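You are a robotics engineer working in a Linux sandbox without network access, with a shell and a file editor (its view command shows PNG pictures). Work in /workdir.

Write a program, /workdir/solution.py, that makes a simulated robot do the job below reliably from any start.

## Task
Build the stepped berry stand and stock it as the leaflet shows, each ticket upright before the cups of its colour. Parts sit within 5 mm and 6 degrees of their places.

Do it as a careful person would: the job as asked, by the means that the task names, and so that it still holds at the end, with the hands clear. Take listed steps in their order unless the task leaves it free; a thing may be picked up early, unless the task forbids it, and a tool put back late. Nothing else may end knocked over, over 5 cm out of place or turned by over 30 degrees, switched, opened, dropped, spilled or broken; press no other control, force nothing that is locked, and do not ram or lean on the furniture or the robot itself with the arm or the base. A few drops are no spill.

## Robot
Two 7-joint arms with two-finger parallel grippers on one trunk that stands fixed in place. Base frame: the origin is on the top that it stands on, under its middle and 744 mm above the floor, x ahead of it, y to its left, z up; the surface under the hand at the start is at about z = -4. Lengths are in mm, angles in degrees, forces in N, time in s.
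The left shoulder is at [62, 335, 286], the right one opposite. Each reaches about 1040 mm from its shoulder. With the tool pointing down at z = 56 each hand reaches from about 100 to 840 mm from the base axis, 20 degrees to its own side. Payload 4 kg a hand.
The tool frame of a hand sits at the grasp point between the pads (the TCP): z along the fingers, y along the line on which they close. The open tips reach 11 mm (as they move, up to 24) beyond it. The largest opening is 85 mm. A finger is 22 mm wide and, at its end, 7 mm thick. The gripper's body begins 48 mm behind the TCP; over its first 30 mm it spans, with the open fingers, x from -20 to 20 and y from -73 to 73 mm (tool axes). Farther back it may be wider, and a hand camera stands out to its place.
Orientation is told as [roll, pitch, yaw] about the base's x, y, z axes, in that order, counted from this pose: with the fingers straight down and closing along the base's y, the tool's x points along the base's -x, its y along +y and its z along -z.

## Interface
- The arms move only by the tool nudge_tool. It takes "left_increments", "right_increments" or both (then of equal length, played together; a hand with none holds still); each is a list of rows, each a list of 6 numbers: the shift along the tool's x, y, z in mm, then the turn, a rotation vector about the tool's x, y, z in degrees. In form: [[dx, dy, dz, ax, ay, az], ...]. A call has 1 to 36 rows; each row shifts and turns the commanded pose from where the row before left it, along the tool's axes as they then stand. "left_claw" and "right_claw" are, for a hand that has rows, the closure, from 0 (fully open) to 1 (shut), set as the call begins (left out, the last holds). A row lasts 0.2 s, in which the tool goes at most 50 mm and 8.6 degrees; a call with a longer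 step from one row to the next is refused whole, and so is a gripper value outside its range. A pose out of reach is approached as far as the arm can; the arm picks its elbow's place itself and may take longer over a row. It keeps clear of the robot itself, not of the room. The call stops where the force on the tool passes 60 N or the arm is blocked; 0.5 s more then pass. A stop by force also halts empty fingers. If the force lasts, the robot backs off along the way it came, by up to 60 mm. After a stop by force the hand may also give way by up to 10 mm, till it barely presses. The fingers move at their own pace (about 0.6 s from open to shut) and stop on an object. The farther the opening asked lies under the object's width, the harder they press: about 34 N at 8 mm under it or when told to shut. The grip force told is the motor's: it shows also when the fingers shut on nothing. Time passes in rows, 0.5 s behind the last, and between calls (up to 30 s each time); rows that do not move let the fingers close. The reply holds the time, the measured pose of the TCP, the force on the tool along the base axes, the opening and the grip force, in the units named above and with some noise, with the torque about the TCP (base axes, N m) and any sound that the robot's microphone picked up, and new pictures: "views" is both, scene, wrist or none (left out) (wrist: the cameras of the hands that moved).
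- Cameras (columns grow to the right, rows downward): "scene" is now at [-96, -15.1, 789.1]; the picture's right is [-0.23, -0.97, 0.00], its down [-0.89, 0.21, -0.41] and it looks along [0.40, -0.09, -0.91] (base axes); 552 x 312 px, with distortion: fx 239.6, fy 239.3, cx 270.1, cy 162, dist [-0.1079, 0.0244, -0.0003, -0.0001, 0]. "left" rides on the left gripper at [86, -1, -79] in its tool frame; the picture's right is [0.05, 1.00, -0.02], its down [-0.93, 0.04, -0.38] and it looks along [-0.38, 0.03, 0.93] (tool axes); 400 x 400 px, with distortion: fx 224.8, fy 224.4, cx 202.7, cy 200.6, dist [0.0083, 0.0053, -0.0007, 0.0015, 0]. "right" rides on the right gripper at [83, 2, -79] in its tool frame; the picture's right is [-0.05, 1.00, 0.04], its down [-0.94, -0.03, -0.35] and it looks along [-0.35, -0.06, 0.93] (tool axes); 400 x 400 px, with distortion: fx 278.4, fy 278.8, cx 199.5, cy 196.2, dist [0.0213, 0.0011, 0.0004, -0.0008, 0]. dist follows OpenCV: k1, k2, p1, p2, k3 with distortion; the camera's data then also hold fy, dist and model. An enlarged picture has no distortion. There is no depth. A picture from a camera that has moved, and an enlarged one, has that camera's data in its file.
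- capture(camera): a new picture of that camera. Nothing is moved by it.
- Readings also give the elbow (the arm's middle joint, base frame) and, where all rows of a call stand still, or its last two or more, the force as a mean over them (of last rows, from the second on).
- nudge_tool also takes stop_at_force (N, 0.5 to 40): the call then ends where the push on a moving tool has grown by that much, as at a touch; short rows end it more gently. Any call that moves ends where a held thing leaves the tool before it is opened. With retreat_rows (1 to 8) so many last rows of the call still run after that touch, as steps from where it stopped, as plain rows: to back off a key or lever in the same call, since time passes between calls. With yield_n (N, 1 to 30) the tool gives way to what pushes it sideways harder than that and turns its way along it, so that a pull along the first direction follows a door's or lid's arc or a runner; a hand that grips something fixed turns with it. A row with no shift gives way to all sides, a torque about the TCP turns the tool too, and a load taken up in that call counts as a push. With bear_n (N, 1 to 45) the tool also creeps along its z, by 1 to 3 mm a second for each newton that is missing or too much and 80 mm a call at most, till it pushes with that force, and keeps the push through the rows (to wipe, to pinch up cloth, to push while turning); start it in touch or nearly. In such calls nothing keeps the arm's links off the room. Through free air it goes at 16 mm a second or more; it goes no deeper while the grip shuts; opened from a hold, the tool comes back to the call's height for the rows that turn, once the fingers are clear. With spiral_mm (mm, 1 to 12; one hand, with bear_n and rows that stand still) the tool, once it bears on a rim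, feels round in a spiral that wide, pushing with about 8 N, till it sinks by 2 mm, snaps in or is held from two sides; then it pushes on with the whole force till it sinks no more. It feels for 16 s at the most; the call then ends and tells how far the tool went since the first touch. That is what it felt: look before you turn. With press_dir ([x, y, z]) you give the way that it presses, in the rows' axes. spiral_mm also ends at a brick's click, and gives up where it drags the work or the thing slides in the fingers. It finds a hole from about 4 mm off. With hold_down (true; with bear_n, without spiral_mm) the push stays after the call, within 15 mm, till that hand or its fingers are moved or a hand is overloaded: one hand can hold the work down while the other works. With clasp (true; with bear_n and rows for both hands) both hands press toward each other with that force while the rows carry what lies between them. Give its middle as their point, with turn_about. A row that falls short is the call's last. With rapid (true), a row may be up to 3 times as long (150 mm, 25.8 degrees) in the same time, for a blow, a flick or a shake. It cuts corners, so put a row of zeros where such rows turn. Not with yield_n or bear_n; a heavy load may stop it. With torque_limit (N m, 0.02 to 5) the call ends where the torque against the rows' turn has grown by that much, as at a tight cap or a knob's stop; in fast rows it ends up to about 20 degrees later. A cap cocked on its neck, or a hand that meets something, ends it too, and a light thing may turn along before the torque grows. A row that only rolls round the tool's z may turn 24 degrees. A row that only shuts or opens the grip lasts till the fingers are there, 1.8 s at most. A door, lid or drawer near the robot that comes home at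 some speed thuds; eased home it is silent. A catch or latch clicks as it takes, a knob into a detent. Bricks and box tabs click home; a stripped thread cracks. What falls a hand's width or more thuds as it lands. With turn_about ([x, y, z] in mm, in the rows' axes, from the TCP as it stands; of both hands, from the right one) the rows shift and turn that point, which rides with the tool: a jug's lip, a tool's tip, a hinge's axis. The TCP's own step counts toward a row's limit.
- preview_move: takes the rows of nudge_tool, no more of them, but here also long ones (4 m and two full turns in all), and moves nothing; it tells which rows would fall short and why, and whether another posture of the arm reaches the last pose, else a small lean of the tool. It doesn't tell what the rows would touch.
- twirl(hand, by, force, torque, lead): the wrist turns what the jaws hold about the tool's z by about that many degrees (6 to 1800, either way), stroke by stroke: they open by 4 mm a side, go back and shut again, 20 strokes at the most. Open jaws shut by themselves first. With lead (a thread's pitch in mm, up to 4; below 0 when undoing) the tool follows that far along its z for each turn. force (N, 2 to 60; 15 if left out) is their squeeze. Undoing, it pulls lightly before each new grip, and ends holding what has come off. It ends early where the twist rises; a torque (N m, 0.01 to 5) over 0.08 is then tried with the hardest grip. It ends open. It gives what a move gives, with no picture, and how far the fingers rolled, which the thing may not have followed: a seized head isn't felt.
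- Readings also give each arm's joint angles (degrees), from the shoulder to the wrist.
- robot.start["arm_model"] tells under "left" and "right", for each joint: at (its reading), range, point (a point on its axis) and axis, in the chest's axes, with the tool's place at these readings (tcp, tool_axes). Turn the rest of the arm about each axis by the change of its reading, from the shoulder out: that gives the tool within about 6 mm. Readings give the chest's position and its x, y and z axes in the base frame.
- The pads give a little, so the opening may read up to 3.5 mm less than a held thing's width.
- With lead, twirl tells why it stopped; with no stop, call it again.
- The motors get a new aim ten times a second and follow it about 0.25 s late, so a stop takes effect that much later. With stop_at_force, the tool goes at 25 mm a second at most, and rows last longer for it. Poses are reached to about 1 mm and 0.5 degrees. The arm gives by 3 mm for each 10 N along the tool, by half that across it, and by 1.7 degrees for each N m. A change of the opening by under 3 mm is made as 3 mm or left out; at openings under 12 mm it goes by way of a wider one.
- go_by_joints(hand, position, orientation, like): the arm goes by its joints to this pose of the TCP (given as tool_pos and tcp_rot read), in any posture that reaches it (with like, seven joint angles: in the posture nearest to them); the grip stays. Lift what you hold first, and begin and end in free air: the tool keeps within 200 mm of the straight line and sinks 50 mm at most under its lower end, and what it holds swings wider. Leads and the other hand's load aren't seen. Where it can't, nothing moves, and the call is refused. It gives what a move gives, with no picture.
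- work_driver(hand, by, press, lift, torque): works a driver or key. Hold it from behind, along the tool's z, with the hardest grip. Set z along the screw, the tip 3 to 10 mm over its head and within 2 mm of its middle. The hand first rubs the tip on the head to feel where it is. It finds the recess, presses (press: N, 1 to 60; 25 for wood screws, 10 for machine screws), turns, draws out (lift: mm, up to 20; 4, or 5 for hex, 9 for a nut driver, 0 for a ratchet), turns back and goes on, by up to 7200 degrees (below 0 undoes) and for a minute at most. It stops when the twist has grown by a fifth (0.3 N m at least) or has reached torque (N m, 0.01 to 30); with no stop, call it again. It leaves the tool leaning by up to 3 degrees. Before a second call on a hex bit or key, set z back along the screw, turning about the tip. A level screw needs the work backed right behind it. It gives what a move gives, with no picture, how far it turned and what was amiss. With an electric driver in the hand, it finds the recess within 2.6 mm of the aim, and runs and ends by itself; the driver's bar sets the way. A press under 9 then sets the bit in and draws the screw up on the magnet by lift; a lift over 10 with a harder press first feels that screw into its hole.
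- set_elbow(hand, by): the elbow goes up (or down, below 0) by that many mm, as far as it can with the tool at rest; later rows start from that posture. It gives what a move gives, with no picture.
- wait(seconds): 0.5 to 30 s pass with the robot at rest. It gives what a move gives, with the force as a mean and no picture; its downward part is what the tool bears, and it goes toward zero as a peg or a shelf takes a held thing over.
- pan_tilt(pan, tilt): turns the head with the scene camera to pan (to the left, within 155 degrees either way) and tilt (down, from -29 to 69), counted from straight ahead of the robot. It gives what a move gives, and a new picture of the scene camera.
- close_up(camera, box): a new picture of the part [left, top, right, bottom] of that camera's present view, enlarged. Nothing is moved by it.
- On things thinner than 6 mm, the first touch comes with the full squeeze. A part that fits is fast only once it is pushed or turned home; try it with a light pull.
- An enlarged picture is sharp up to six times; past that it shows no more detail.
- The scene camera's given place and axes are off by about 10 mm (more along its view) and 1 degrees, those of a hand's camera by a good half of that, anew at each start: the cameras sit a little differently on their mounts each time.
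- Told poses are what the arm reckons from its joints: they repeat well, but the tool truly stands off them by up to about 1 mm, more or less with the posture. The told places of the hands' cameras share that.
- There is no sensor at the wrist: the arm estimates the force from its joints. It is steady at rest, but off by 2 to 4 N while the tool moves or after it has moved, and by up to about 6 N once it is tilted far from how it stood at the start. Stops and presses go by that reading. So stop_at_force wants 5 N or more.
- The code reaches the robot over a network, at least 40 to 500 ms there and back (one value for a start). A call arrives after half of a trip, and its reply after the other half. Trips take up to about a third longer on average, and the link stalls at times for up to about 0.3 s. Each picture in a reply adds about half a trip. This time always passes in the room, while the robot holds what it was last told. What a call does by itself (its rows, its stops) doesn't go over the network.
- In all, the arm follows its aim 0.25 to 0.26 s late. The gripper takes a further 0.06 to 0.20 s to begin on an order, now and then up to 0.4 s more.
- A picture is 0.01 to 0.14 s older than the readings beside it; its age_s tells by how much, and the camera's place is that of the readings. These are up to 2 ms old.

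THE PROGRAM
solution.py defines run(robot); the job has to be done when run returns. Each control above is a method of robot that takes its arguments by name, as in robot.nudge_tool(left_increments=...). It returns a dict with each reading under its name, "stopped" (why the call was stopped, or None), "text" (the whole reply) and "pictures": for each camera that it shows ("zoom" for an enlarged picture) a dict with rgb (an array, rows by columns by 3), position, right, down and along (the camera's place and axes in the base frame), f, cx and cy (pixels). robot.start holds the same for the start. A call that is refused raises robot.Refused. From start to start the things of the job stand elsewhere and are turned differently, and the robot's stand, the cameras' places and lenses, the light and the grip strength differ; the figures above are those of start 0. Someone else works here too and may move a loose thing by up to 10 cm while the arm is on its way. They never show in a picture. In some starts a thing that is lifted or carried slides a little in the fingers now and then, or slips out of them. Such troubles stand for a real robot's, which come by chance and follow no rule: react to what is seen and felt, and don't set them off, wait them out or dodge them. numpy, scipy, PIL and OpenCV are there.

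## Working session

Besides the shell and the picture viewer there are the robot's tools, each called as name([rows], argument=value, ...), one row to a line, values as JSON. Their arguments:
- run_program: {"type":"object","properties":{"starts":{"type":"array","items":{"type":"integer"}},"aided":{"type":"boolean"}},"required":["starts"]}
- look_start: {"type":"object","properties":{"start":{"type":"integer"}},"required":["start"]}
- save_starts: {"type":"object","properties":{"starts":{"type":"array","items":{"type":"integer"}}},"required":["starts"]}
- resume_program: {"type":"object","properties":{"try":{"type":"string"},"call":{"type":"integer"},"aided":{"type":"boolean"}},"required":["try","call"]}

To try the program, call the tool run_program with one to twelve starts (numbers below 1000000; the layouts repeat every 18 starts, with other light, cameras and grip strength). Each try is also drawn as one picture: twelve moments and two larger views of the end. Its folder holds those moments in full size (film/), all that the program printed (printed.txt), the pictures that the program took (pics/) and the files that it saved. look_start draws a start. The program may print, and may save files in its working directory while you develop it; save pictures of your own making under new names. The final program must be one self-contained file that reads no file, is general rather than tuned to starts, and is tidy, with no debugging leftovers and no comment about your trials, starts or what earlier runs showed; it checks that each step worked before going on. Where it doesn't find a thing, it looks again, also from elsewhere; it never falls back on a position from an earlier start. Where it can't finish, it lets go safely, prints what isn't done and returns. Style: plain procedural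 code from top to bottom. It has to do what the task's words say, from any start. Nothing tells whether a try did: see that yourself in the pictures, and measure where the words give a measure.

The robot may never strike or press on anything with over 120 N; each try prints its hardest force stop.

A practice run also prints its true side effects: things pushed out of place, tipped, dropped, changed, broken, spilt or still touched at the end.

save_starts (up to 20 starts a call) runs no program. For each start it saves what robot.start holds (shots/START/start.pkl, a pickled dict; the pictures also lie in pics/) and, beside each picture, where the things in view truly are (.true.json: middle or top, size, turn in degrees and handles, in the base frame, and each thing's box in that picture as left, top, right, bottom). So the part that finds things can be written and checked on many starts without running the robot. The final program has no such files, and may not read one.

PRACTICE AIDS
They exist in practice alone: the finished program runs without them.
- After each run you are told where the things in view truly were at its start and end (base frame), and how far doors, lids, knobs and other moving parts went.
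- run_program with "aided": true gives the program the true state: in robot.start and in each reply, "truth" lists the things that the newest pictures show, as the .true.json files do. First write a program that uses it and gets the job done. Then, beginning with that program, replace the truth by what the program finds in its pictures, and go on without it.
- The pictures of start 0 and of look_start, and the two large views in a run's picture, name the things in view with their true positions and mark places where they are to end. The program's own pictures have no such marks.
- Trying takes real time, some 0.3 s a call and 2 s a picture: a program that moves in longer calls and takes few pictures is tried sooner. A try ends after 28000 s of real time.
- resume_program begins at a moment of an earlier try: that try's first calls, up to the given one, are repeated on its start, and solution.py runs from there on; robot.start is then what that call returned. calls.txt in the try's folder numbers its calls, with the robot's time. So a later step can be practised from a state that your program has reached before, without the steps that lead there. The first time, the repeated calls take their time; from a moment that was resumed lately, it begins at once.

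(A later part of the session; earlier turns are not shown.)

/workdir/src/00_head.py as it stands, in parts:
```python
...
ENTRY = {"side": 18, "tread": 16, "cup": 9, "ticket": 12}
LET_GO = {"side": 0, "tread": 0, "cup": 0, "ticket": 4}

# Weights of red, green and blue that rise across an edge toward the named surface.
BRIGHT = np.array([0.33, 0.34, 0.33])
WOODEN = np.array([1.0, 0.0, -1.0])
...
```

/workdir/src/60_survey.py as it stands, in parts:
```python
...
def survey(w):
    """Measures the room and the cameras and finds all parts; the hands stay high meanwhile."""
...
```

```bash
cd /workdir && cat src/50_find.py src/60_survey.py
```

```text
# ---------------------------------------------------------------- finding things

def grid(low, high, step, level):
    return np.stack(np.meshgrid(np.arange(low[0], high[0], step), np.arange(low[1], high[1], step), level), -1).reshape(-1, 3)


def open_to(w, view, points):
    """Which points are in the picture and not behind the robot."""
    return in_picture(view, project(lens_of(w, view), points)) & ~hidden(points, eye_of(w, view), view.robot, 0)


def table_colour(w, view):
    """The commonest nearly neutral colour at the table's level."""
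    points = grid([0, -500], [700, 500], 8, w.table)
    colours = sample(cv2.blur(view.image, (5, 5)), project(lens_of(w, view), points[open_to(w, view, points)]))
    logs = np.log(np.vstack([colours, np.full(3, np.median(view.image))]) + 4)
    cast = np.zeros(2)
    for share in (60, 50, 40):
        away = length(np.diff(logs) - cast)
        common = np.median(logs[away <= np.percentile(away, share)], 0)
        cast = np.diff(common)
    return np.exp(common) - 4


def balanced(w, view):
    """Sets the camera's white balance from this view."""
    table = table_colour(w, view)
    w.balance[view.camera] = w.balance[view.camera] * table.mean() / table
    view.image = (view.image * table.mean() / table).astype(np.float32)
    return view


def pixels_per_mm(w, view):
    return view.focal / max(1.2 * eye_of(w, view)[2], 150)


def paint_map(w, view, paint):
    """1 where the view shows the paint, with lettering and small gaps filled in, and 0 elsewhere."""
    if paint not in view.maps:
        soft = cv2.GaussianBlur(view.image, (0, 0), 1.0)
        red, green, blue = cv2.split(np.log(soft + 4))
        hue, saturation = bearing(red - green, green - blue), np.hypot(red - green, green - blue)
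        if paint == "white":
            mask = (saturation < 0.16) & (soft.mean(-1) > 1.15 * table_colour(w, view).mean())
        else:
            middle, leeway, least = PAINTS[paint]
            mask = (np.abs(wrap(hue - middle)) < leeway) & (saturation > least)
        size = 2 * round(4 * pixels_per_mm(w, view)) + 1
        view.maps[paint] = cv2.morphologyEx(cv2.medianBlur(mask.astype(np.uint8), 3), cv2.MORPH_CLOSE,
                                            cv2.getStructuringElement(cv2.MORPH_ELLIPSE, (size, size))).astype(np.float32)
    return view.maps[paint]


def search(w, view, thing, places, turns, step, count, least):
    """The poses, made of a place and a turn, in which the thing's paint and outline match the view best."""
    matrix, eye = lens_of(w, view), eye_of(w, view)
    reach = 0.5 * step * pixels_per_mm(w, view) + 0.5
    soft, paint = (cv2.GaussianBlur(image, (0, 0), 0.6 * reach) for image in (view.image, paint_map(w, view, thing.paint)))
    edges = w.random.permutation(thing.edges[thing.edges[:, 2] >= thing.sunk])[:2000 if thing.kind == "cup" else 300]
    if least:
        middle = apply(sized(turns[0], w.scale), thing.spots)[:, 2].mean() * Z
        places = places[sample(cv2.dilate(paint, np.ones((15, 15))), project(matrix, places + middle)) > 0.5]
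        places = places[open_to(w, view, places + middle)]
    else:
        edges = visible_edges(w, view, thing, thing.pose)
    found = []
    for turned in turns:
        placed = sized(turned, w.scale)
        spots, near = apply(placed, thing.spots), places
        for some, needed in ((spots[::len(spots) // 3], 0.6 * least), (spots, least)):
            share = sample(paint, project(matrix, near[:, None] + some)).mean(1) * bool(least)
            near, share = near[share >= needed], share[share >= needed]
        points = apply(placed, edges[:, :3])
        along, inner, outer = (edges[:, i:i + 3] @ turned[:3, :3].T for i in (3, 6, 9))
        which, edge_of = np.nonzero(((eye - near) @ inner.T > (points * inner).sum(1))
                                    & ((eye - near) @ outer.T <= (points * outer).sum(1)))
        pixels, inward = edge_pixels(matrix, np.c_[near[which] + points[edge_of], along[edge_of]])
        inside, outside = sample(soft, pixels + reach * inward), sample(soft, pixels - reach * inward)
        rise = ((inside - outside) * edges[edge_of, 12:]).sum(1) / ((inside + outside).mean(1) / 2 + 15)
        outline = np.bincount(which, np.tanh(np.maximum(rise, 0) / 0.15), len(near)) / (np.bincount(which, None, len(near)) + 1)
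        found += [(outline[i] + share[i], shift(*near[i]) @ turned) for i in np.argsort(-outline - share)[:40 * count]]
    best = []
    for _, pose in sorted(found, key=lambda pair: -pair[0]):
        if all(length(pose[:3, 3] - other[:3, 3]) > 2.5 * step for other in best):
            best.append(pose)
            if len(best) == count:
                break
    return best


def refine(w, views, thing, pose, spread, reaches, axes=np.eye(4), riders=()):
    """The thing's pose fitted to the views, and the share of its outline that they show.

    The spread holds the leeway along and about the given axes. Riders are things that sit on it and move with it.
    """
    support = 0.0
    seats = [(thing, np.eye(4))] + [(rider, rider.seat) for rider in riders]
    for stage in (reaches[:-1], reaches[-2:]):
        seen = [(view, visible_edges(w, view, part, pose @ seat), seat) for view in views for part, seat in seats]
        seen = [sight for sight in seen if len(sight[1]) > 11]
        if not seen:
            return pose, 0.0
        middle = shift(*apply(sized(pose, w.scale), thing.spots.mean(0)) - axes[:3, 3]) @ axes
        before = np.array([lens_of(w, view) @ middle for view, _, _ in seen])
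        after = np.array([sized(inverse(middle) @ pose @ seat, w.scale) for _, _, seat in seen])
        values, _, shares = fit([sight[:2] for sight in seen], lambda v: before @ twist(v) @ after, spread, stage)
        pose = middle @ twist(values) @ inverse(middle) @ pose
        support = np.average(shares, weights=[len(edges) for _, edges, _ in seen])
    return pose, support


def painted(w, view, thing, pose):
    """Share of the thing's spots that show its paint."""
    spots = apply(sized(pose, w.scale), thing.spots)
    spots = spots[open_to(w, view, spots)]
    return (sample(paint_map(w, view, thing.paint), project(lens_of(w, view), spots)).sum() + 0.7) / (len(spots) + 1)


def best_match(w, view, thing, starts, spread, axes=np.eye(4)):
    """The best of the fits from several starting poses, and the trust that it deserves."""
    best = None, 0.0
    for start in starts:
        reach = int(np.clip(max(spread[:2]) * view.focal / length(eye_of(w, view) - start[:3, 3]), 4, 12))
        pose, support = refine(w, [view], thing, start, spread, [reach, reach, 3, 2, 2], axes)
        trust = support * min(1.0, painted(w, view, thing, pose) / 0.65)
        if trust > best[1] + 0.01:
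            best = pose, trust
    return best


def locate(w, view, thing, spread, axes=np.eye(4)):
    """Pose and trust of a thing that stands within a few spreads of where it is expected."""
    middle = shift(*apply(sized(thing.pose, w.scale), thing.spots.mean(0)) - axes[:3, 3]) @ axes
    axis = np.argmax(spread[3:])
    turns = middle @ turn(np.eye(3)[axis], np.arange(-3, 4) * spread[3 + axis]) @ inverse(middle) @ thing.pose
    steps = [np.arange(-round(1.5 * reach), round(1.5 * reach) + 1) * 2.5 * (reach > 1) for reach in spread[:3]]
    places = np.unique(np.stack(np.meshgrid(*steps), -1).reshape(-1, 3), axis=0) @ axes[:3, :3].T
    return best_match(w, view, thing, [thing.pose] + search(w, view, thing, places, turns, 2.5, 3, 0.0), spread, axes)


def find_and_size(w, view, thing, low, high, turns):
    """Pose and scale of a large thing whose size is known only roughly."""
    places = grid(low, high, 10, w.table + np.array([-40, 0, 40]))
    pose, trust = best_match(w, view, thing, search(w, view, thing, places, turns, 13, 4, 0.7), [13, 13, 30, 0.2, 0.2, 5])
    if trust < 0.6:
        raise Trouble(f"the {thing.name} was not found")
    eye = eye_of(w, view)
    factor = (eye[2] - w.table) / (eye[2] - pose[2, 3])
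    return shift(*(factor - 1) * (pose[:3, 3] - eye)) @ pose, factor * w.scale


def table_edge(w, view, frame, outward, across, sense):
    """How far along the frame's x the table ends: where the brightness steps up (sense 1) or down (-1) along a line."""
    points = apply(frame, np.stack(np.meshgrid(outward, across, 0), -1).reshape(-1, 3))
    level = np.log(sample(view.image, project(lens_of(w, view), points)).mean(1) + 8)
    clear = open_to(w, view, points) & ~hidden(points + 9 * Z, eye_of(w, view), surroundings(w), 6) & (level > 2.2)
    level, clear = level.reshape(len(across), -1), clear.reshape(len(across), -1)
    clear = clear[:, 6:] & clear[:, :-6]
    steps = np.tanh(sense * (level[:, 6:] - level[:, :-6]) / 0.25) * clear
    return outward[3 + np.argmax(steps.sum(0) / (clear.sum(0) + 0.3 * len(across)))]


def find_room(w, view):
    """Finds the leaflet, the walls behind it and on the right, and the next table on the left."""
    plain = SimpleNamespace(**{**vars(w), "scale": 1.0, "room": {}})
    leaflet = new_thing("leaflet")
    pose, size = find_and_size(plain, view, leaflet, [380, -450], [800, 450], turn(Z, np.arange(-118, -61, 2)) @ turn(X, LEAFLET.slope))
    frame = shift(*pose[:3, 3]) @ turn(Z, yaw_of(pose) + 90)
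    plain.room["leaflet"] = moved(leaflet.blocks, pose, size)
    back = table_edge(plain, view, frame, np.arange(110, 400, 3), np.arange(-500, 600, 10), 1)
    right = table_edge(plain, view, frame @ turn(Z, -90), np.arange(240, 900, 3), np.arange(-500, back, 8), 1)
    left = table_edge(plain, view, frame @ turn(Z, 90), np.arange(240, 1100, 3), np.arange(-back, 500, 8), -1)
    w.room.update(leaflet=swollen(plain.room["leaflet"], 6), walls=moved(
        [block([back - 15, -1500, 0], [back + 300, 1500, 1500]), block([-1500, -right - 300, 0], [back, 15 - right, 1500]),
         block([-900, left + 50, 0], [back, left + 900, 230])], frame))
    w.leaflet = sized(pose, size)
    w.top = SimpleNamespace(frame=frame, low=[-700, 10 - right], high=[back, left])


def free_places(w, view, step, around):
    """Points of the table that the view shows; around is a point and a radius, or None."""
    places = apply(w.top.frame, grid(w.top.low, w.top.high, step, 0)) * [1, 1, 0] + w.table * Z
    if around:
        places = places[length(places[:, :2] - around[0][:2]) < around[1]]
    places = places[in_picture(view, project(lens_of(w, view), places))]
    return places[~hidden(places, eye_of(w, view), w.room["leaflet"], -6)]


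def find_upright(w, view, thing, around=None):
    """Looks for a loose thing that stands as it was laid out."""
    step, yaws, needed = {"plinth": (10, np.arange(0, 360, 4), 0.7), "side": (7, np.arange(0, 360, 6), 0.7), "tread": (7, np.arange(0, 180, 4), 0.84),
                          "ticket": (4, np.arange(0, 180, 9), 0.72), "cup": (3, [0], 0.56)}[thing.kind]
    places = free_places(w, view, step, around) + RACK.floor * Z * bool(thing.sunk)
    places = places[clearance(places[:, None] + 8 * Z, 0.0, part_blocks(w, [thing])) > 14]
    starts = search(w, view, thing, places, turn(Z, yaws), step, 4, 0.6 if thing.colour else 0.7)
    pose, trust = best_match(w, view, thing, starts, [step, step, 0.5, 0.1, 0.1, 5])
    print(" ", thing.name, round(trust, 2), end="")  # DEV
    if trust > needed:
        thing.pose = pose
        if thing.sunk:
            rack = block([-112, -22, -4], [112, 22, 16]) if thing.kind == "side" else block([-40, -12, -4], [40, 12, 14])
            w.room[id(thing)], thing.home = moved(rack, pose, w.scale), pose
    return trust > needed


def find_missing(w, view):
    given_up = set()
    for thing in w.things:
        if thing.pose is None and thing.name not in given_up and not find_upright(w, view, thing):
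            given_up.add(thing.name)
    return sorted(given_up)


# ---------------------------------------------------------------- getting to know the table

def look_at(w, hand, point, distance, spin=None, lean=0.0):
    """A view of the point from a hand's camera, with the tool turned about as wished."""
    spins, leans = (values.ravel() for values in np.meshgrid(np.arange(-180, 180, 15), np.arange(-40, 41, 10)))
    tools = turn(Z, spins) @ turn(Y, leans) @ DOWN
    tools[:, :3, 3] = point - tools[:, :3, :3] @ apply(w.mount[hand], distance * Z)
    visit(w, hand, tools, ((leans - lean) / 15) ** 2 + (0 if spin is None else (wrap(spins - spin) / 30) ** 2))
    return snap(w, hand)


def find_plinth_and_room(w):
    """Returns the scene view in which they were found."""
    for pan, tilt in ((0, 58), (-14, 54), (14, 54), (0, 48)):
        turn_head(w, pan, tilt)
        view = balanced(w, panorama(w))
        try:
            w.plinth.pose, w.scale = find_and_size(w, view, w.plinth, [100, -480], [620, 480], turn(Z, np.arange(0, 360, 4)))
            find_room(w, view)
            return view
        except Trouble as trouble:
            print(f"Looking again: {trouble}.")
    raise Trouble("the plinth or the leaflet was not found")


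def plinth_views(w, hand):
    """Views of the plinth from several sides and at several slants."""
    middle = w.plinth.pose[:3, 3]
    facing = bearing(*(middle - w.arms[hand].shoulder)[:2]) + 180
    views = []
    for spin, lean, distance, aside in ((-90, -15, 390, 0), (-45, 20, 330, 0), (0, 0, 460, 110), (0, 0, 290, 0), (0, 0, 400, -110),
                                        (45, 20, 400, 0), (90, -15, 340, 0)):
        try:
            views.append(look_at(w, hand, middle + apply(turn(Z, facing), aside * Y), distance, facing + spin, lean))
        except Trouble as trouble:
            print(f"One view of the plinth is left out: {trouble}.")
            back_off(w, hand)
    if len(views) < 3:
        raise Trouble(f"the {hand} camera could not be calibrated")
    table = np.median([table_colour(w, view) for view in views], 0)
    w.balance[hand] = w.balance[hand] * table.mean() / table
    return views


def calibrate(w, views):
    """Fits the cameras' mountings together with the plinth's place, height and size."""
    cameras = list(w.correction)
    spread = np.r_[np.tile([6, 6, 6, 0.6, 0.6, 0.6, 0.3], 2), 10, 10, 15, 1, 1, 1, 0.3, 15, 15, 8, 1.5, 0.04]
    pose, scale, total = w.plinth.pose, w.scale, np.zeros(len(spread))

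    def placed(v):
        return pose @ twist([*v[21:24], 0, 0, v[24]])

    def matrices(v):
        return [lens(view, v[7 * cameras.index(view.camera):]) @ sized(placed(v), scale * (1 + v[25])) for view in views]

    for reaches in ([30, 24, 18, 12, 8, 5], [5, 3, 2, 2, 2]):
        sights = [(view, visible_edges(w, view, w.plinth, w.plinth.pose)) for view in views]
        total, doubt, shares = fit(sights, matrices, spread, reaches, total)
        w.correction = dict(zip(cameras, total[:21].reshape(3, 7)))
        w.plinth.pose, w.scale = placed(total), scale * (1 + total[25])
    w.table = w.plinth.pose[2, 3]
    print("calibrated", w.correction, doubt, shares, w.plinth.pose[:3, 3], yaw_of(w.plinth.pose), w.scale * 288)  # DEV
    if shares.min() < 0.5 or shares.mean() < 0.75:
        raise Trouble("the views of the plinth do not agree")


def find_parts(w, view):
    """Finds the missing parts in a scene view, and with the hands' cameras where that fails."""
    missing = find_missing(w, view)
    points = apply(w.top.frame, grid(np.add(w.top.low, [100, 120]), w.top.high, 240, 0))
    points = points[~hidden(points, eye_of(w, view), w.room["leaflet"], 0)]
    shown = [open_to(w, view, point + circle(0, 0, 0, 80)).mean() for point in points]
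    while missing and len(points):
        kin = [t.pose[:3, 3] for t in w.things if t.pose is not None and t.seat is None and t.kind in " ".join(missing)]
        first = np.argmin(shown + length(points - np.mean(kin or [points[0]], 0)) / 400)
        try:
            missing = find_missing(w, look_with_either(w, points[first], 460))
        except Trouble as trouble:
            print(f"One look is left out: {trouble}.")
        print("looked", points[first], missing)  # DEV
        points, shown = np.delete(points, first, 0), np.delete(shown, first)


def look_with_either(w, point, distance):
    hand = HANDS[bool(point[1] < 0)]
    travel(w, other_hand(hand), PARKED)
    return look_at(w, hand, point, distance)


def read_leaflet(w):
    """The colours of the three columns, left to right, from the leaflet's last panel."""
    panel = grid([LEAFLET.width * 0.16, 0], [LEAFLET.width * 0.5, LEAFLET.height * 0.32], 1, 0)
    points = apply(w.leaflet, panel)
    for attempt in range(3):
        view = look_with_either(w, points.mean(0), 300 + 60 * attempt) if attempt else snap_at(w, "scene", points)
        pixels = project(lens_of(w, view), points)
        counts = {colour: ndimage.uniform_filter1d(np.bincount((panel[:, 0] - panel[0, 0]).round().astype(int),
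                                                               sample(paint_map(w, view, colour), pixels)), 11)
                  for colour in COLOURS}
        order = sorted(counts, key=lambda colour: counts[colour].argmax())
        pitches = np.diff([counts[colour].argmax() for colour in order])
        print("leaflet", order, pitches, [c.max() for c in counts.values()])  # DEV
        if min(count.max() for count in counts.values()) > 12 and pitches.min() > 0.6 * pitches.max():
            return order
    raise Trouble("the leaflet could not be read")


def survey(w):
    """Measures the room and the cameras and finds all parts; the hands stay high meanwhile."""
    w.room["unseen"] = block([-400, -1500, 0], [1500, 1500, 130])
    for hand in HANDS:
        travel(w, hand, PARKED)
    views = [find_plinth_and_room(w)]
    for hand in HANDS:
        set_fingers(w, hand, 85)
        views += plinth_views(w, hand)
        travel(w, hand, PARKED)
    calibrate(w, views)
    find_room(w, views[0])
    w.columns = read_leaflet(w)
    find_parts(w, views[0])
    del w.room["unseen"]
```

```bash
cd /workdir && cat src/70_plan.py src/75_move_parts.py src/80_world.py dev/quiet.py dev/off.py dev/build.sh
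```

```text
# ---------------------------------------------------------------- planning a transfer

def new_grip(point, width, depth, spin, lean, cost):
    """A way to hold a thing: the pads close on the point, and their tips reach the depth beyond it."""
    pose = shift(*point) @ turn(Z, spin) @ turn(Y, lean) @ DOWN @ shift(z=depth - tip_reach(width))
    return SimpleNamespace(pose=pose, width=width, cost=cost + (lean / 16) ** 2)


def grips(w, thing):
    """The ways to hold the thing, cheapest first."""
    s, leans = w.scale, np.array([0, 12, -12, 24, -24, 36, -36, 48, -48])
    if thing.kind == "cup":
        found = [new_grip(s * (CUP.rim - 1) * Z, 2 * s * CUP.rim_radius, 13, 0, lean, 0) for lean in leans]
    elif thing.kind == "side":
        found = [new_grip(s * np.array([6, 0, z]), s * SIDE.thickness, 14, spin, lean, (z - 50) / 20 + spin / 60)
                 for z in (50, 56) for spin in (0, 180) for lean in leans[:5]]
    elif thing.kind == "tread":
        found = [new_grip([x, 0, 2.5 + 11 * abs(np.sin(np.radians(lean)))], s * TREAD.width, 0, 0, lean, abs(x) / 10 + abs(lean) / 12)
                 for x in (0, 25, -25) for lean in leans[:7]]
    else:
        # A ticket is held by its faces, near the end that is farther from the camera, so that the knuckles pass between the cups.
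        found = [new_grip([x * s, 0, s * TICKET.height - 5], s * TICKET.thickness, 7, 0, lean, abs(x - 17) / 10)
                 for x in (17, 22, 8, -17) for lean in leans[:7]]
    body = moved(thing.blocks, np.eye(4), s)
    fitting = []
    for grip in found:
        balls = beads(hand_blocks(grip.width)[:5], 8)
        if clearance(apply(grip.pose, balls[:, :3])[None], balls[:, 3], body)[0] > 3:
            fitting.append(grip)
    return sorted(fitting, key=lambda grip: grip.cost)


def likenesses(thing):
    """Turns that leave the thing looking the same."""
    return turn(Z, {"cup": np.arange(0, 360, 10), "side": [0]}.get(thing.kind, [0, 180]))


def best_approach(w, hand, thing, tools, opening, picking):
    """Cost, tool pose and first posture of the best of several ways to pick or place the thing."""
    balls = beads(hand_blocks(opening), 6)
    lowered = SimpleNamespace(**{**vars(w), "table": w.table - 12})
    back, up = tools @ shift(z=-HOVER if picking else -60), shift(z=LIFT) @ tools
    room = np.where((apply(tools, balls[:, :3])[..., 2] - balls[:, 3]).min(1) > w.table, 200.0, 0.0)
    for poses in (tools, tools @ shift(z=-15), tools @ shift(z=-35), tools @ shift(z=-60), back, shift(z=LIFT / 2) @ tools, up):
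        alive = room > 1
        room[alive] = np.minimum(room[alive], hand_room(lowered, hand, poses[alive], balls, [thing]))
    alive = room > 1
    if not alive.any():
        return np.inf, None, None
    joints, cost = best_postures(w, hand, np.stack([back, tools, up] if picking else [up, tools, back], 1)[alive], [thing])
    cost += 6 * np.maximum(1 - room[alive] / 12, 0) ** 2 + (joints[:, 6] / 200) ** 2
    return cost.min(), tools[alive][cost.argmin()], joints[cost.argmin()]


def with_parked(w, hand):
    """The world as it will be once that arm is out of the way."""
    return SimpleNamespace(**{**vars(w), "reading": {**w.reading, hand + "_joint angles": PARKED}})


def plan_transfer(w, thing, target):
    """The hand and grip that take the thing to the target most easily, or None."""
    best = None
    for grip in grips(w, thing):
        for hand in sorted(HANDS, key=lambda hand: length(w.arms[hand].shoulder - thing.pose[:3, 3])):
            limit = best.cost if best else np.inf
            cost = grip.cost + 0.5 * (np.abs(joints_of(w, other_hand(hand)) - PARKED).max() > 10)
            world = with_parked(w, other_hand(hand))
            if cost < limit:
                effort, tool, joints = best_approach(world, hand, thing, thing.pose @ likenesses(thing) @ grip.pose, grip.width + SPARE, True)
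                cost += effort
            if cost < limit:
                cost += best_approach(world, hand, thing, target @ likenesses(thing) @ grip.pose, grip.width + SLACK, False)[0]
            if cost < limit:
                best = SimpleNamespace(hand=hand, grip=grip, cost=cost, tool=tool, joints=joints)
    return best


# ---------------------------------------------------------------- picking and placing

def seated(w):
    return [thing for thing in w.things if thing.seat is not None]


def set_stand(w, pose):
    w.plinth.pose = pose
    for thing in seated(w):
        thing.pose = pose @ thing.seat


def check_stand(w, view):
    """Updates the place of the plinth and of all that sits on it."""
    pose, support = refine(w, [view], w.plinth, w.plinth.pose, [3, 3, 0.5, 0.01, 0.01, 1], [12, 8, 5, 3, 2, 2], riders=seated(w))
    print("  stand", d6(w.plinth.pose, pose)[[0, 1, 2, 5]], round(support, 2))  # DEV
    if support < 0.5:
        w.stand_lost = True
        raise Trouble("the stand is not where it was")
    set_stand(w, shift(*pose[:2, 3], w.table) @ turn(Z, yaw_of(pose)))


def check_loose(w, view, thing):
    """Updates the place of a thing that is about to be taken."""
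    before = thing.pose
    pose, trust = locate(w, view, thing, [3, 3, 0.5, 0.1, 0.1, 0.01 if thing.kind == "cup" and tilt_of(before) < 10 else 2])
    print("  loose", pose is not None and d6(before, pose)[[0, 1, 2, 5]], round(trust, 2))  # DEV
    if trust > TRUST[thing.kind]:
        thing.pose = pose
    elif not find_upright(w, view, thing, (before[:3, 3], 130)):
        thing.pose = None
    if thing.pose is None or gap(before, thing.pose)[0] > 6:
        raise Trouble(f"the {thing.name} is not where it was")


def check_neighbours(w, view, thing):
    """Updates the places of the loose things round about, as far as the view shows them well."""
    for other in w.things[1:]:
        if other is thing or other.pose is None or other.seat is not None:
            continue
        spots = apply(sized(other.pose, w.scale), other.spots)
        shown = open_to(w, view, spots) & ~hidden(spots, eye_of(w, view), part_blocks(w, [other]), 0)
        if shown.mean() > 0.8 and length(spots - thing.pose[:3, 3]).min() < 180:
            pose, trust = best_match(w, view, other, [other.pose], [4, 4, 0.1, 0.1, 0.1, 2])
            if trust > TRUST[other.kind]:
                other.pose = pose
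            elif find_upright(w, view, other, (other.pose[:3, 3], 130)):
                raise Trouble(f"the {other.name} has been moved")


def check_hold(w, hand, view):
    """Updates how the thing sits in the fingers."""
    thing, tool = w.held[hand], tool_of(w, hand)
    pose, trust = locate(w, view, thing, [3, 0.8, 3, 0.4, 4, 0.4], tool)
    print("  held", pose is not None and d6(tool, pose @ inverse(w.hold[hand])), round(trust, 2), w.reading[hand + "_width"], w.reading[hand + "_grip_force"])  # DEV
    if not gripping(w, hand):
        raise Trouble(f"the {thing.name} slipped out")
    if trust > 0.45:
        thing.pose, w.hold[hand] = pose, inverse(tool) @ pose


def gripping(w, hand):
    thing = w.held[hand]
    return w.reading[hand + "_width"] > w.width[hand] - SQUEEZE[thing.kind] + 1 and w.reading[hand + "_grip_force"] > 2.5


def let_go(w, hand):
    """Opens the fingers a little, draws them back and opens them fully."""
    set_fingers(w, hand, w.width[hand] + SLACK)
    w.held[hand] = None
    glide(w, hand, tool_of(w, hand) @ shift(z=-60), 12)
    set_fingers(w, hand, 85)


def pick(w, thing, plan):
    hand, width = plan.hand, plan.grip.width
    grip = inverse(thing.pose) @ plan.tool
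    travel(w, other_hand(hand), PARKED)
    travel(w, hand, plan.joints)
    view = snap(w, hand)
    check_loose(w, view, thing)
    check_neighbours(w, view, thing)
    try:
        glide(w, hand, thing.pose @ grip @ shift(z=-55), 10, width + SPARE)
        for short in (24, 0):
            check_loose(w, snap(w, hand), thing)
            if feel(w, hand, thing.pose @ grip @ shift(z=-short), 5):
                raise Trouble(f"the fingers met something beside the {thing.name}")
        check_loose(w, snap(w, hand), thing)
        w.width[hand] = width
        found = set_fingers(w, hand, width - SQUEEZE[thing.kind])
        w.held[hand], w.hold[hand] = thing, inverse(tool_of(w, hand)) @ thing.pose
        print("  grip", round(found - width, 1), w.reading[hand + "_grip_force"])  # DEV
        if found > width + 2.5 or not gripping(w, hand):
            let_go(w, hand)
            raise Trouble(f"the fingers did not get hold of the {thing.name}")
    except Trouble:
        glide(w, hand, plan.tool @ shift(z=-HOVER), 12)
        raise
    thing.sunk = 0
    glide(w, hand, shift(z=LIFT) @ tool_of(w, hand), 8)
    check_hold(w, hand, snap(w, hand))


def carry_over(w, hand, target):
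    """Takes the held thing above the target; returns the target turned the way in which the thing arrives."""
    thing = w.held[hand]
    tools = shift(z=LET_GO[thing.kind]) @ target @ likenesses(thing) @ inverse(w.hold[hand])
    cost, tool, joints = best_approach(w, hand, thing, tools, w.width[hand] + SLACK, False)
    if not np.isfinite(cost):
        raise Trouble(f"the {thing.name} cannot be set down as it is held")
    travel(w, hand, joints)
    return shift(z=-LET_GO[thing.kind]) @ tool @ w.hold[hand]


def misfit(thing, pose, target):
    """Distance and angle from the target; a cup may be turned about its axis."""
    distance, angle = gap(pose, target)
    return distance, tilt_of(inverse(target) @ pose) if thing.kind == "cup" else angle


def insert(w, hand, seat):
    """Sets the held thing into its seat on the stand."""
    thing = w.held[hand]
    seat = inverse(w.plinth.pose) @ carry_over(w, hand, w.plinth.pose @ seat)
    entry = ENTRY[thing.kind] * w.scale

    def tool_for(x, y, z):
        return w.plinth.pose @ seat @ shift(x, y, z) @ inverse(w.hold[hand])

    def look():
        view = snap(w, hand)
        check_hold(w, hand, view)
        check_stand(w, view)

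    look()
    for x, y in ((0, 0), (0, 0), (0, 0.8), (0, -0.8), (1.3, 0), (-1.3, 0), (1.1, 1.1), (-1.1, -1.1), (1.1, -1.1), (-1.1, 1.1)):
        glide(w, hand, tool_for(x, y, entry + 10), 8)
        look()
        for height in (6, 3):
            glide(w, hand, tool_for(x, y, entry + height), 4)
        feel(w, hand, tool_for(x, y, LET_GO[thing.kind] - 1), 2.5)
        check_hold(w, hand, snap(w, hand))
        distance, angle = misfit(thing, thing.pose, w.plinth.pose @ seat @ shift(z=LET_GO[thing.kind]))
        print("  in", d6(w.plinth.pose @ seat, thing.pose))  # DEV
        if distance < 3.5 and angle < (4 if thing.colour else 2):
            let_go(w, hand)
            thing.seat, thing.pose = seat, w.plinth.pose @ seat
            return
        glide(w, hand, shift(z=8) @ tool_of(w, hand), 4)
    raise Trouble(f"the {thing.name} did not go into its seat")


def check_seat(w, views, thing):
    """Makes sure that a part sits where it belongs."""
    pose, support = refine(w, views, thing, thing.pose, [2, 2, 2, 2, 2, 2], [8, 5, 3, 2, 2])
    distance, angle = misfit(thing, pose, thing.pose)
    print("  seat", thing.name, d6(thing.pose, pose), round(support, 2))  # DEV
    if support < 0.5 or distance > 4 or angle > 5:
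        thing.seat, thing.pose = None, pose if support > 0.6 else None
        raise Trouble(f"the {thing.name} is not in its seat")


def new_world(robot):
    start = robot.start
    cameras = HANDS + ("scene",)
    w = SimpleNamespace(robot=robot, reading=start, arms={hand: read_arm(start, hand) for hand in HANDS},
                        head=camera_pose(start["pictures"]["scene"]), correction={c: np.zeros(7) for c in cameras},
                        balance={c: np.ones(3) for c in cameras}, held=dict.fromkeys(HANDS), hold={}, room={},
                        table=-4.0, scale=1.0, random=np.random.default_rng(0))
    w.mount = {hand: inverse(tool_of(w, hand)) @ camera_pose(start["pictures"][hand]) for hand in HANDS}
    w.plinth = new_thing("plinth")
    w.things = [w.plinth] + [new_thing(kind) for kind in 3 * ["tread"] + 2 * ["side"]]
    w.things += [new_thing(kind, colour=colour) for kind in 3 * ["cup"] + ["ticket"] for colour in COLOURS]
    return w


def leaflet_steps(w):
    """Names of the parts and their seats on the plinth, in the leaflet's order."""
    p = PLINTH
    rows = [(p.groove_y + (i - 1) * SIDE.run, p.groove_floor + SIDE.low + i * SIDE.rise) for i in range(3)]
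    steps = [("side", (i * p.groove_x, p.groove_y, p.groove_floor), 90) for i in (-1, 1)]
    steps += [("tread", (0, y, z), 0) for y, z in rows]
    steps += [(f"{colour} cup", (i * TREAD.pitch, y, z + TREAD.pocket_floor), 0)
              for i, colour in enumerate(w.columns, -1) for y, z in rows]
    steps += [(f"{colour} ticket", (i * p.pitch, p.rail_y, p.slot_floor), 0) for i, colour in enumerate(w.columns, -1)]
    return [(name, shift(*w.scale * np.array(place)) @ turn(Z, yaw)) for name, place, yaw in steps]


def open_steps(w):
    return [(name, seat) for name, seat in leaflet_steps(w) if not any(gap(seat, thing.seat)[0] < 1 for thing in seated(w))]


def do_step(w, name, seat):
    holding = [hand for hand in HANDS if w.held[hand]]
    if not holding:
        loose = [thing for thing in w.things if thing.name == name and thing.seat is None and thing.pose is not None]
        target = w.plinth.pose @ seat @ shift(z=LET_GO[name.split()[-1]])
        plans = [(plan, thing) for thing in loose if (plan := plan_transfer(w, thing, target))]
        if not plans:
            raise Trouble(f"no {name} can be taken to its seat")
        plan, thing = min(plans, key=lambda pair: pair[0].cost)
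        print(name, plan.hand, "cost", round(plan.cost, 1), "lean", round(180 - tilt_of(plan.tool)), thing.pose[:3, 3])  # DEV
        pick(w, thing, plan)
        holding = [plan.hand]
    thing = w.held[holding[0]]
    insert(w, holding[0], seat)
    view = snap(w, holding[0])
    check_stand(w, view)
    check_seat(w, [view], thing)


def recover(w):
    """Gets the hands clear and finds again whatever has gone astray."""
    for hand in HANDS:
        if w.held[hand] and not gripping(w, hand):
            w.held[hand].pose, w.held[hand] = None, None
            snap(w, hand); print("LOST", [t for t in TRUTH.get("last", []) if t["tilt"]])  # DEV
        back_off(w, hand)
        if not w.held[hand]:
            set_fingers(w, hand, 85)
    if w.stand_lost or any(thing.pose is None for thing in w.things):
        for hand in HANDS:
            travel(w, hand, PARKED)
        view = panorama(w)
        if w.stand_lost and find_upright(w, view, w.plinth, (w.plinth.pose[:3, 3], 130)):
            set_stand(w, w.plinth.pose)
        w.stand_lost = False
        print("missing", find_missing(w, view))


def run(robot):
    w = new_world(robot)
    w.stand_lost = False
    survey(w)
    failures = 0
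    while open_steps(w) and failures < 3:
        checkpoint(w)  # DEV
        try:
            if failures:
                recover(w)
            do_step(w, *open_steps(w)[0])
            failures = 0
        except Trouble as trouble:
            print(f"TROUBLE: {trouble}.")
            failures += 1
    print("open", [name for name, _ in open_steps(w)])
    for hand in HANDS:
        travel(w, hand, PARKED)
    panorama(w)
import builtins, pickle, time
_W = []
def print(*a, **k):
    with open('log.txt', 'a') as f:
        builtins.print(*a, file=f, **k)
np.set_printoptions(precision=2, suppress=True, linewidth=200)
_snap, _call, _N, _C = snap, call, [0], [0]
TRUTH = {}
def call(w, control, **a):
    _C[0] += 1
    r = _call(w, control, **a)
    if r.get('truth'): TRUTH['last'] = r['truth']
    if r.get('stopped'): print('   [%d] %s stopped: %s' % (_C[0], control, r['stopped'][:90]))
    if control != 'close_up' and ('sound' in r['text'] or 'hear' in r['text']): print('   [%d] SOUND' % _C[0], [l for l in r['text'].split('\n') if 'sound' in l or 'hear' in l])
    return r
def state(w):
    d = {k: v for k, v in vars(w).items() if k != 'robot'}
    d['reading'] = {k: v for k, v in w.reading.items() if k != 'pictures'}
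    return d
def snap(w, camera, box=None):
    v = _snap(w, camera, box)
    d = state(w)
    d['things'] = [SimpleNamespace(**{k: x for k, x in vars(t).items() if k not in ('edges', 'spots', 'core', 'blocks')}) for t in w.things]
    d['held'] = {h: next((i for i, t in enumerate(w.things) if t is w.held[h]), None) for h in HANDS}
    d.pop('plinth'); d.pop('steps', None)
    pickle.dump(({**vars(v), 'image': cv2.imencode('.png', np.clip(v.image, 0, 255).astype(np.uint8))[1]}, d), open('v%04d.pkl' % _C[0], 'wb'))
    return v
def checkpoint(w):
    pickle.dump(state(w), open('w%04d.pkl' % _C[0], 'wb'))
    print('== call', _C[0], 'clock', w.reading['clock'], 'cpu', round(time.process_time()))
def d6(a, b):
    e = inverse(a) @ b
    return np.r_[e[:3, 3], rotation_vector(e)]
import sys,pickle;sys.path.insert(0,'/workdir')
import solution as S
from solution import *
np.set_printoptions(precision=2,suppress=True,linewidth=200)
def world(st):
    return SimpleNamespace(reading=st,arms={h:read_arm(st,h) for h in HANDS},correction={c:np.zeros(7) for c in HANDS+('scene',)},scale=1.0,things=[])
def mkview(w,p):
    P=shift(*p['position']);P[:3,:3]=Rotation.from_matrix(np.array([p['right'],p['down'],p['along']]).T).as_matrix()
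    w.reading=p['read']
    return SimpleNamespace(camera=p['cam'],pose=P,focal=p['f'],middle=np.array([p['cx'],p['cy']]),image=p['rgb'].astype(np.float32),robot=np.vstack([arm_blocks(w,h) for h in HANDS]+[mast_blocks()]))
def draw(w,v,things,k=2):
    im=cv2.resize(np.clip(v.image,0,255).astype(np.uint8),None,fx=k,fy=k,interpolation=cv2.INTER_CUBIC)
    for t in things:
        e=visible_edges(w,v,t,t.pose)
        for u in project(lens_of(w,v)@sized(t.pose,w.scale),e[:,:3]):
            cv2.circle(im,tuple(int(round(x)) for x in ((u+.5)*k-.5)*8),7,(0,255,255),-1,cv2.LINE_AA,3)
    return im
def sheet(ims,cols,out='/workdir/pics/a.png'):
    h=max(i.shape[0] for i in ims);wd=max(i.shape[1] for i in ims)
    W=np.zeros((h*((len(ims)+cols-1)//cols),wd*cols,3),np.uint8)
    for i,im in enumerate(ims): W[i//cols*h:i//cols*h+im.shape[0],i%cols*wd:i%cols*wd+im.shape[1]]=im
    cv2.imwrite(out,W[...,::-1])
COL={'cran':'red','blue':'blue','goos':'green'}
def from_truth(t):
    k=t['name'].split()[-1]
    return new_thing(k,shift(*t['centre'][:2],t['foot_top_z'][0])@turn(Z,t['yaw']),COL.get(t['name'][:4]))
def flat(x): return twist([x[0],x[1],x[2],0,0,x[3]])
import glob,os,time
def rundir(r): return sorted(glob.glob(f'/workdir/runs/{r}*'))[-1]
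def calls(r): return sorted(int(os.path.basename(f)[1:5]) for f in glob.glob(rundir(r)+'/v*.pkl'))
_shape={}
def loadv(r,n):
    v,d=pickle.load(open(rundir(r)+'/v%04d.pkl'%n,'rb'))
    v=SimpleNamespace(**v);v.image=cv2.imdecode(v.image,1).astype(np.float32);w=SimpleNamespace(**d)
    for t in w.things:
        if t.name not in _shape: _shape[t.name]=new_thing(t.kind,None,t.colour)
        for k in('edges','spots','core','blocks'): setattr(t,k,getattr(_shape[t.name],k))
    w.plinth=w.things[0];w.held={h:None if i is None else w.things[i] for h,i in w.held.items()}
    for h in HANDS:
        if w.held[h]: w.held[h].pose=tool_of(w,h)@w.hold[h]
    return w,v
def show(r,ns,cols=4,k=1,marks=True):
    ims=[]
    for n in ns:
        w,v=loadv(r,n);im=draw(w,v,[t for t in w.things if t.pose is not None and marks],k).copy()
        cv2.putText(im,str(n),(2,14),0,.5,(255,255,0));ims.append(im)
    sheet(ims,cols)
#!/bin/bash
cd /workdir
cat src/*.py "$@" > solution.py
python3 -m py_compile solution.py
```

```bash
cd /workdir && python3 - <<'E'
import re
p='src/00_head.py';s=open(p).read()
s=s.replace('''LET_GO = {"side": 0, "tread": 0, "cup": 0, "ticket": 4}
''','''LET_GO = {"side": 0, "tread": 0, "cup": 0, "ticket": 4}
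# Share of its outline that a picture has to show for a part to count as seen.
TRUST = {"side": 0.7, "tread": 0.8, "cup": 0.55, "ticket": 0.7}
''');open(p,'w').write(s)
p='src/80_world.py';s=open(p).read()
s=s.replace("hold={}, room={},\n                        table=-4.0, scale=1.0,","hold={}, width={}, room={},\n                        table=-4.0, scale=1.0, stand_lost=False,").replace("    w.stand_lost = False\n    survey(w)","    survey(w)")
open(p,'w').write(s)
E
dev/build.sh dev/quiet.py; ls runs | tail -5; nproc; free -g; df -h /workdir | tail -1
```

```text
008_start24
008_start25
008_start26
009_start2
010_start2
2
               total        used        free      shared  buff/cache   available
Mem:               3           0           3           0           0           3
Swap:              0           0           0
/dev/vda        252G  2.2G   79G   3% /
```

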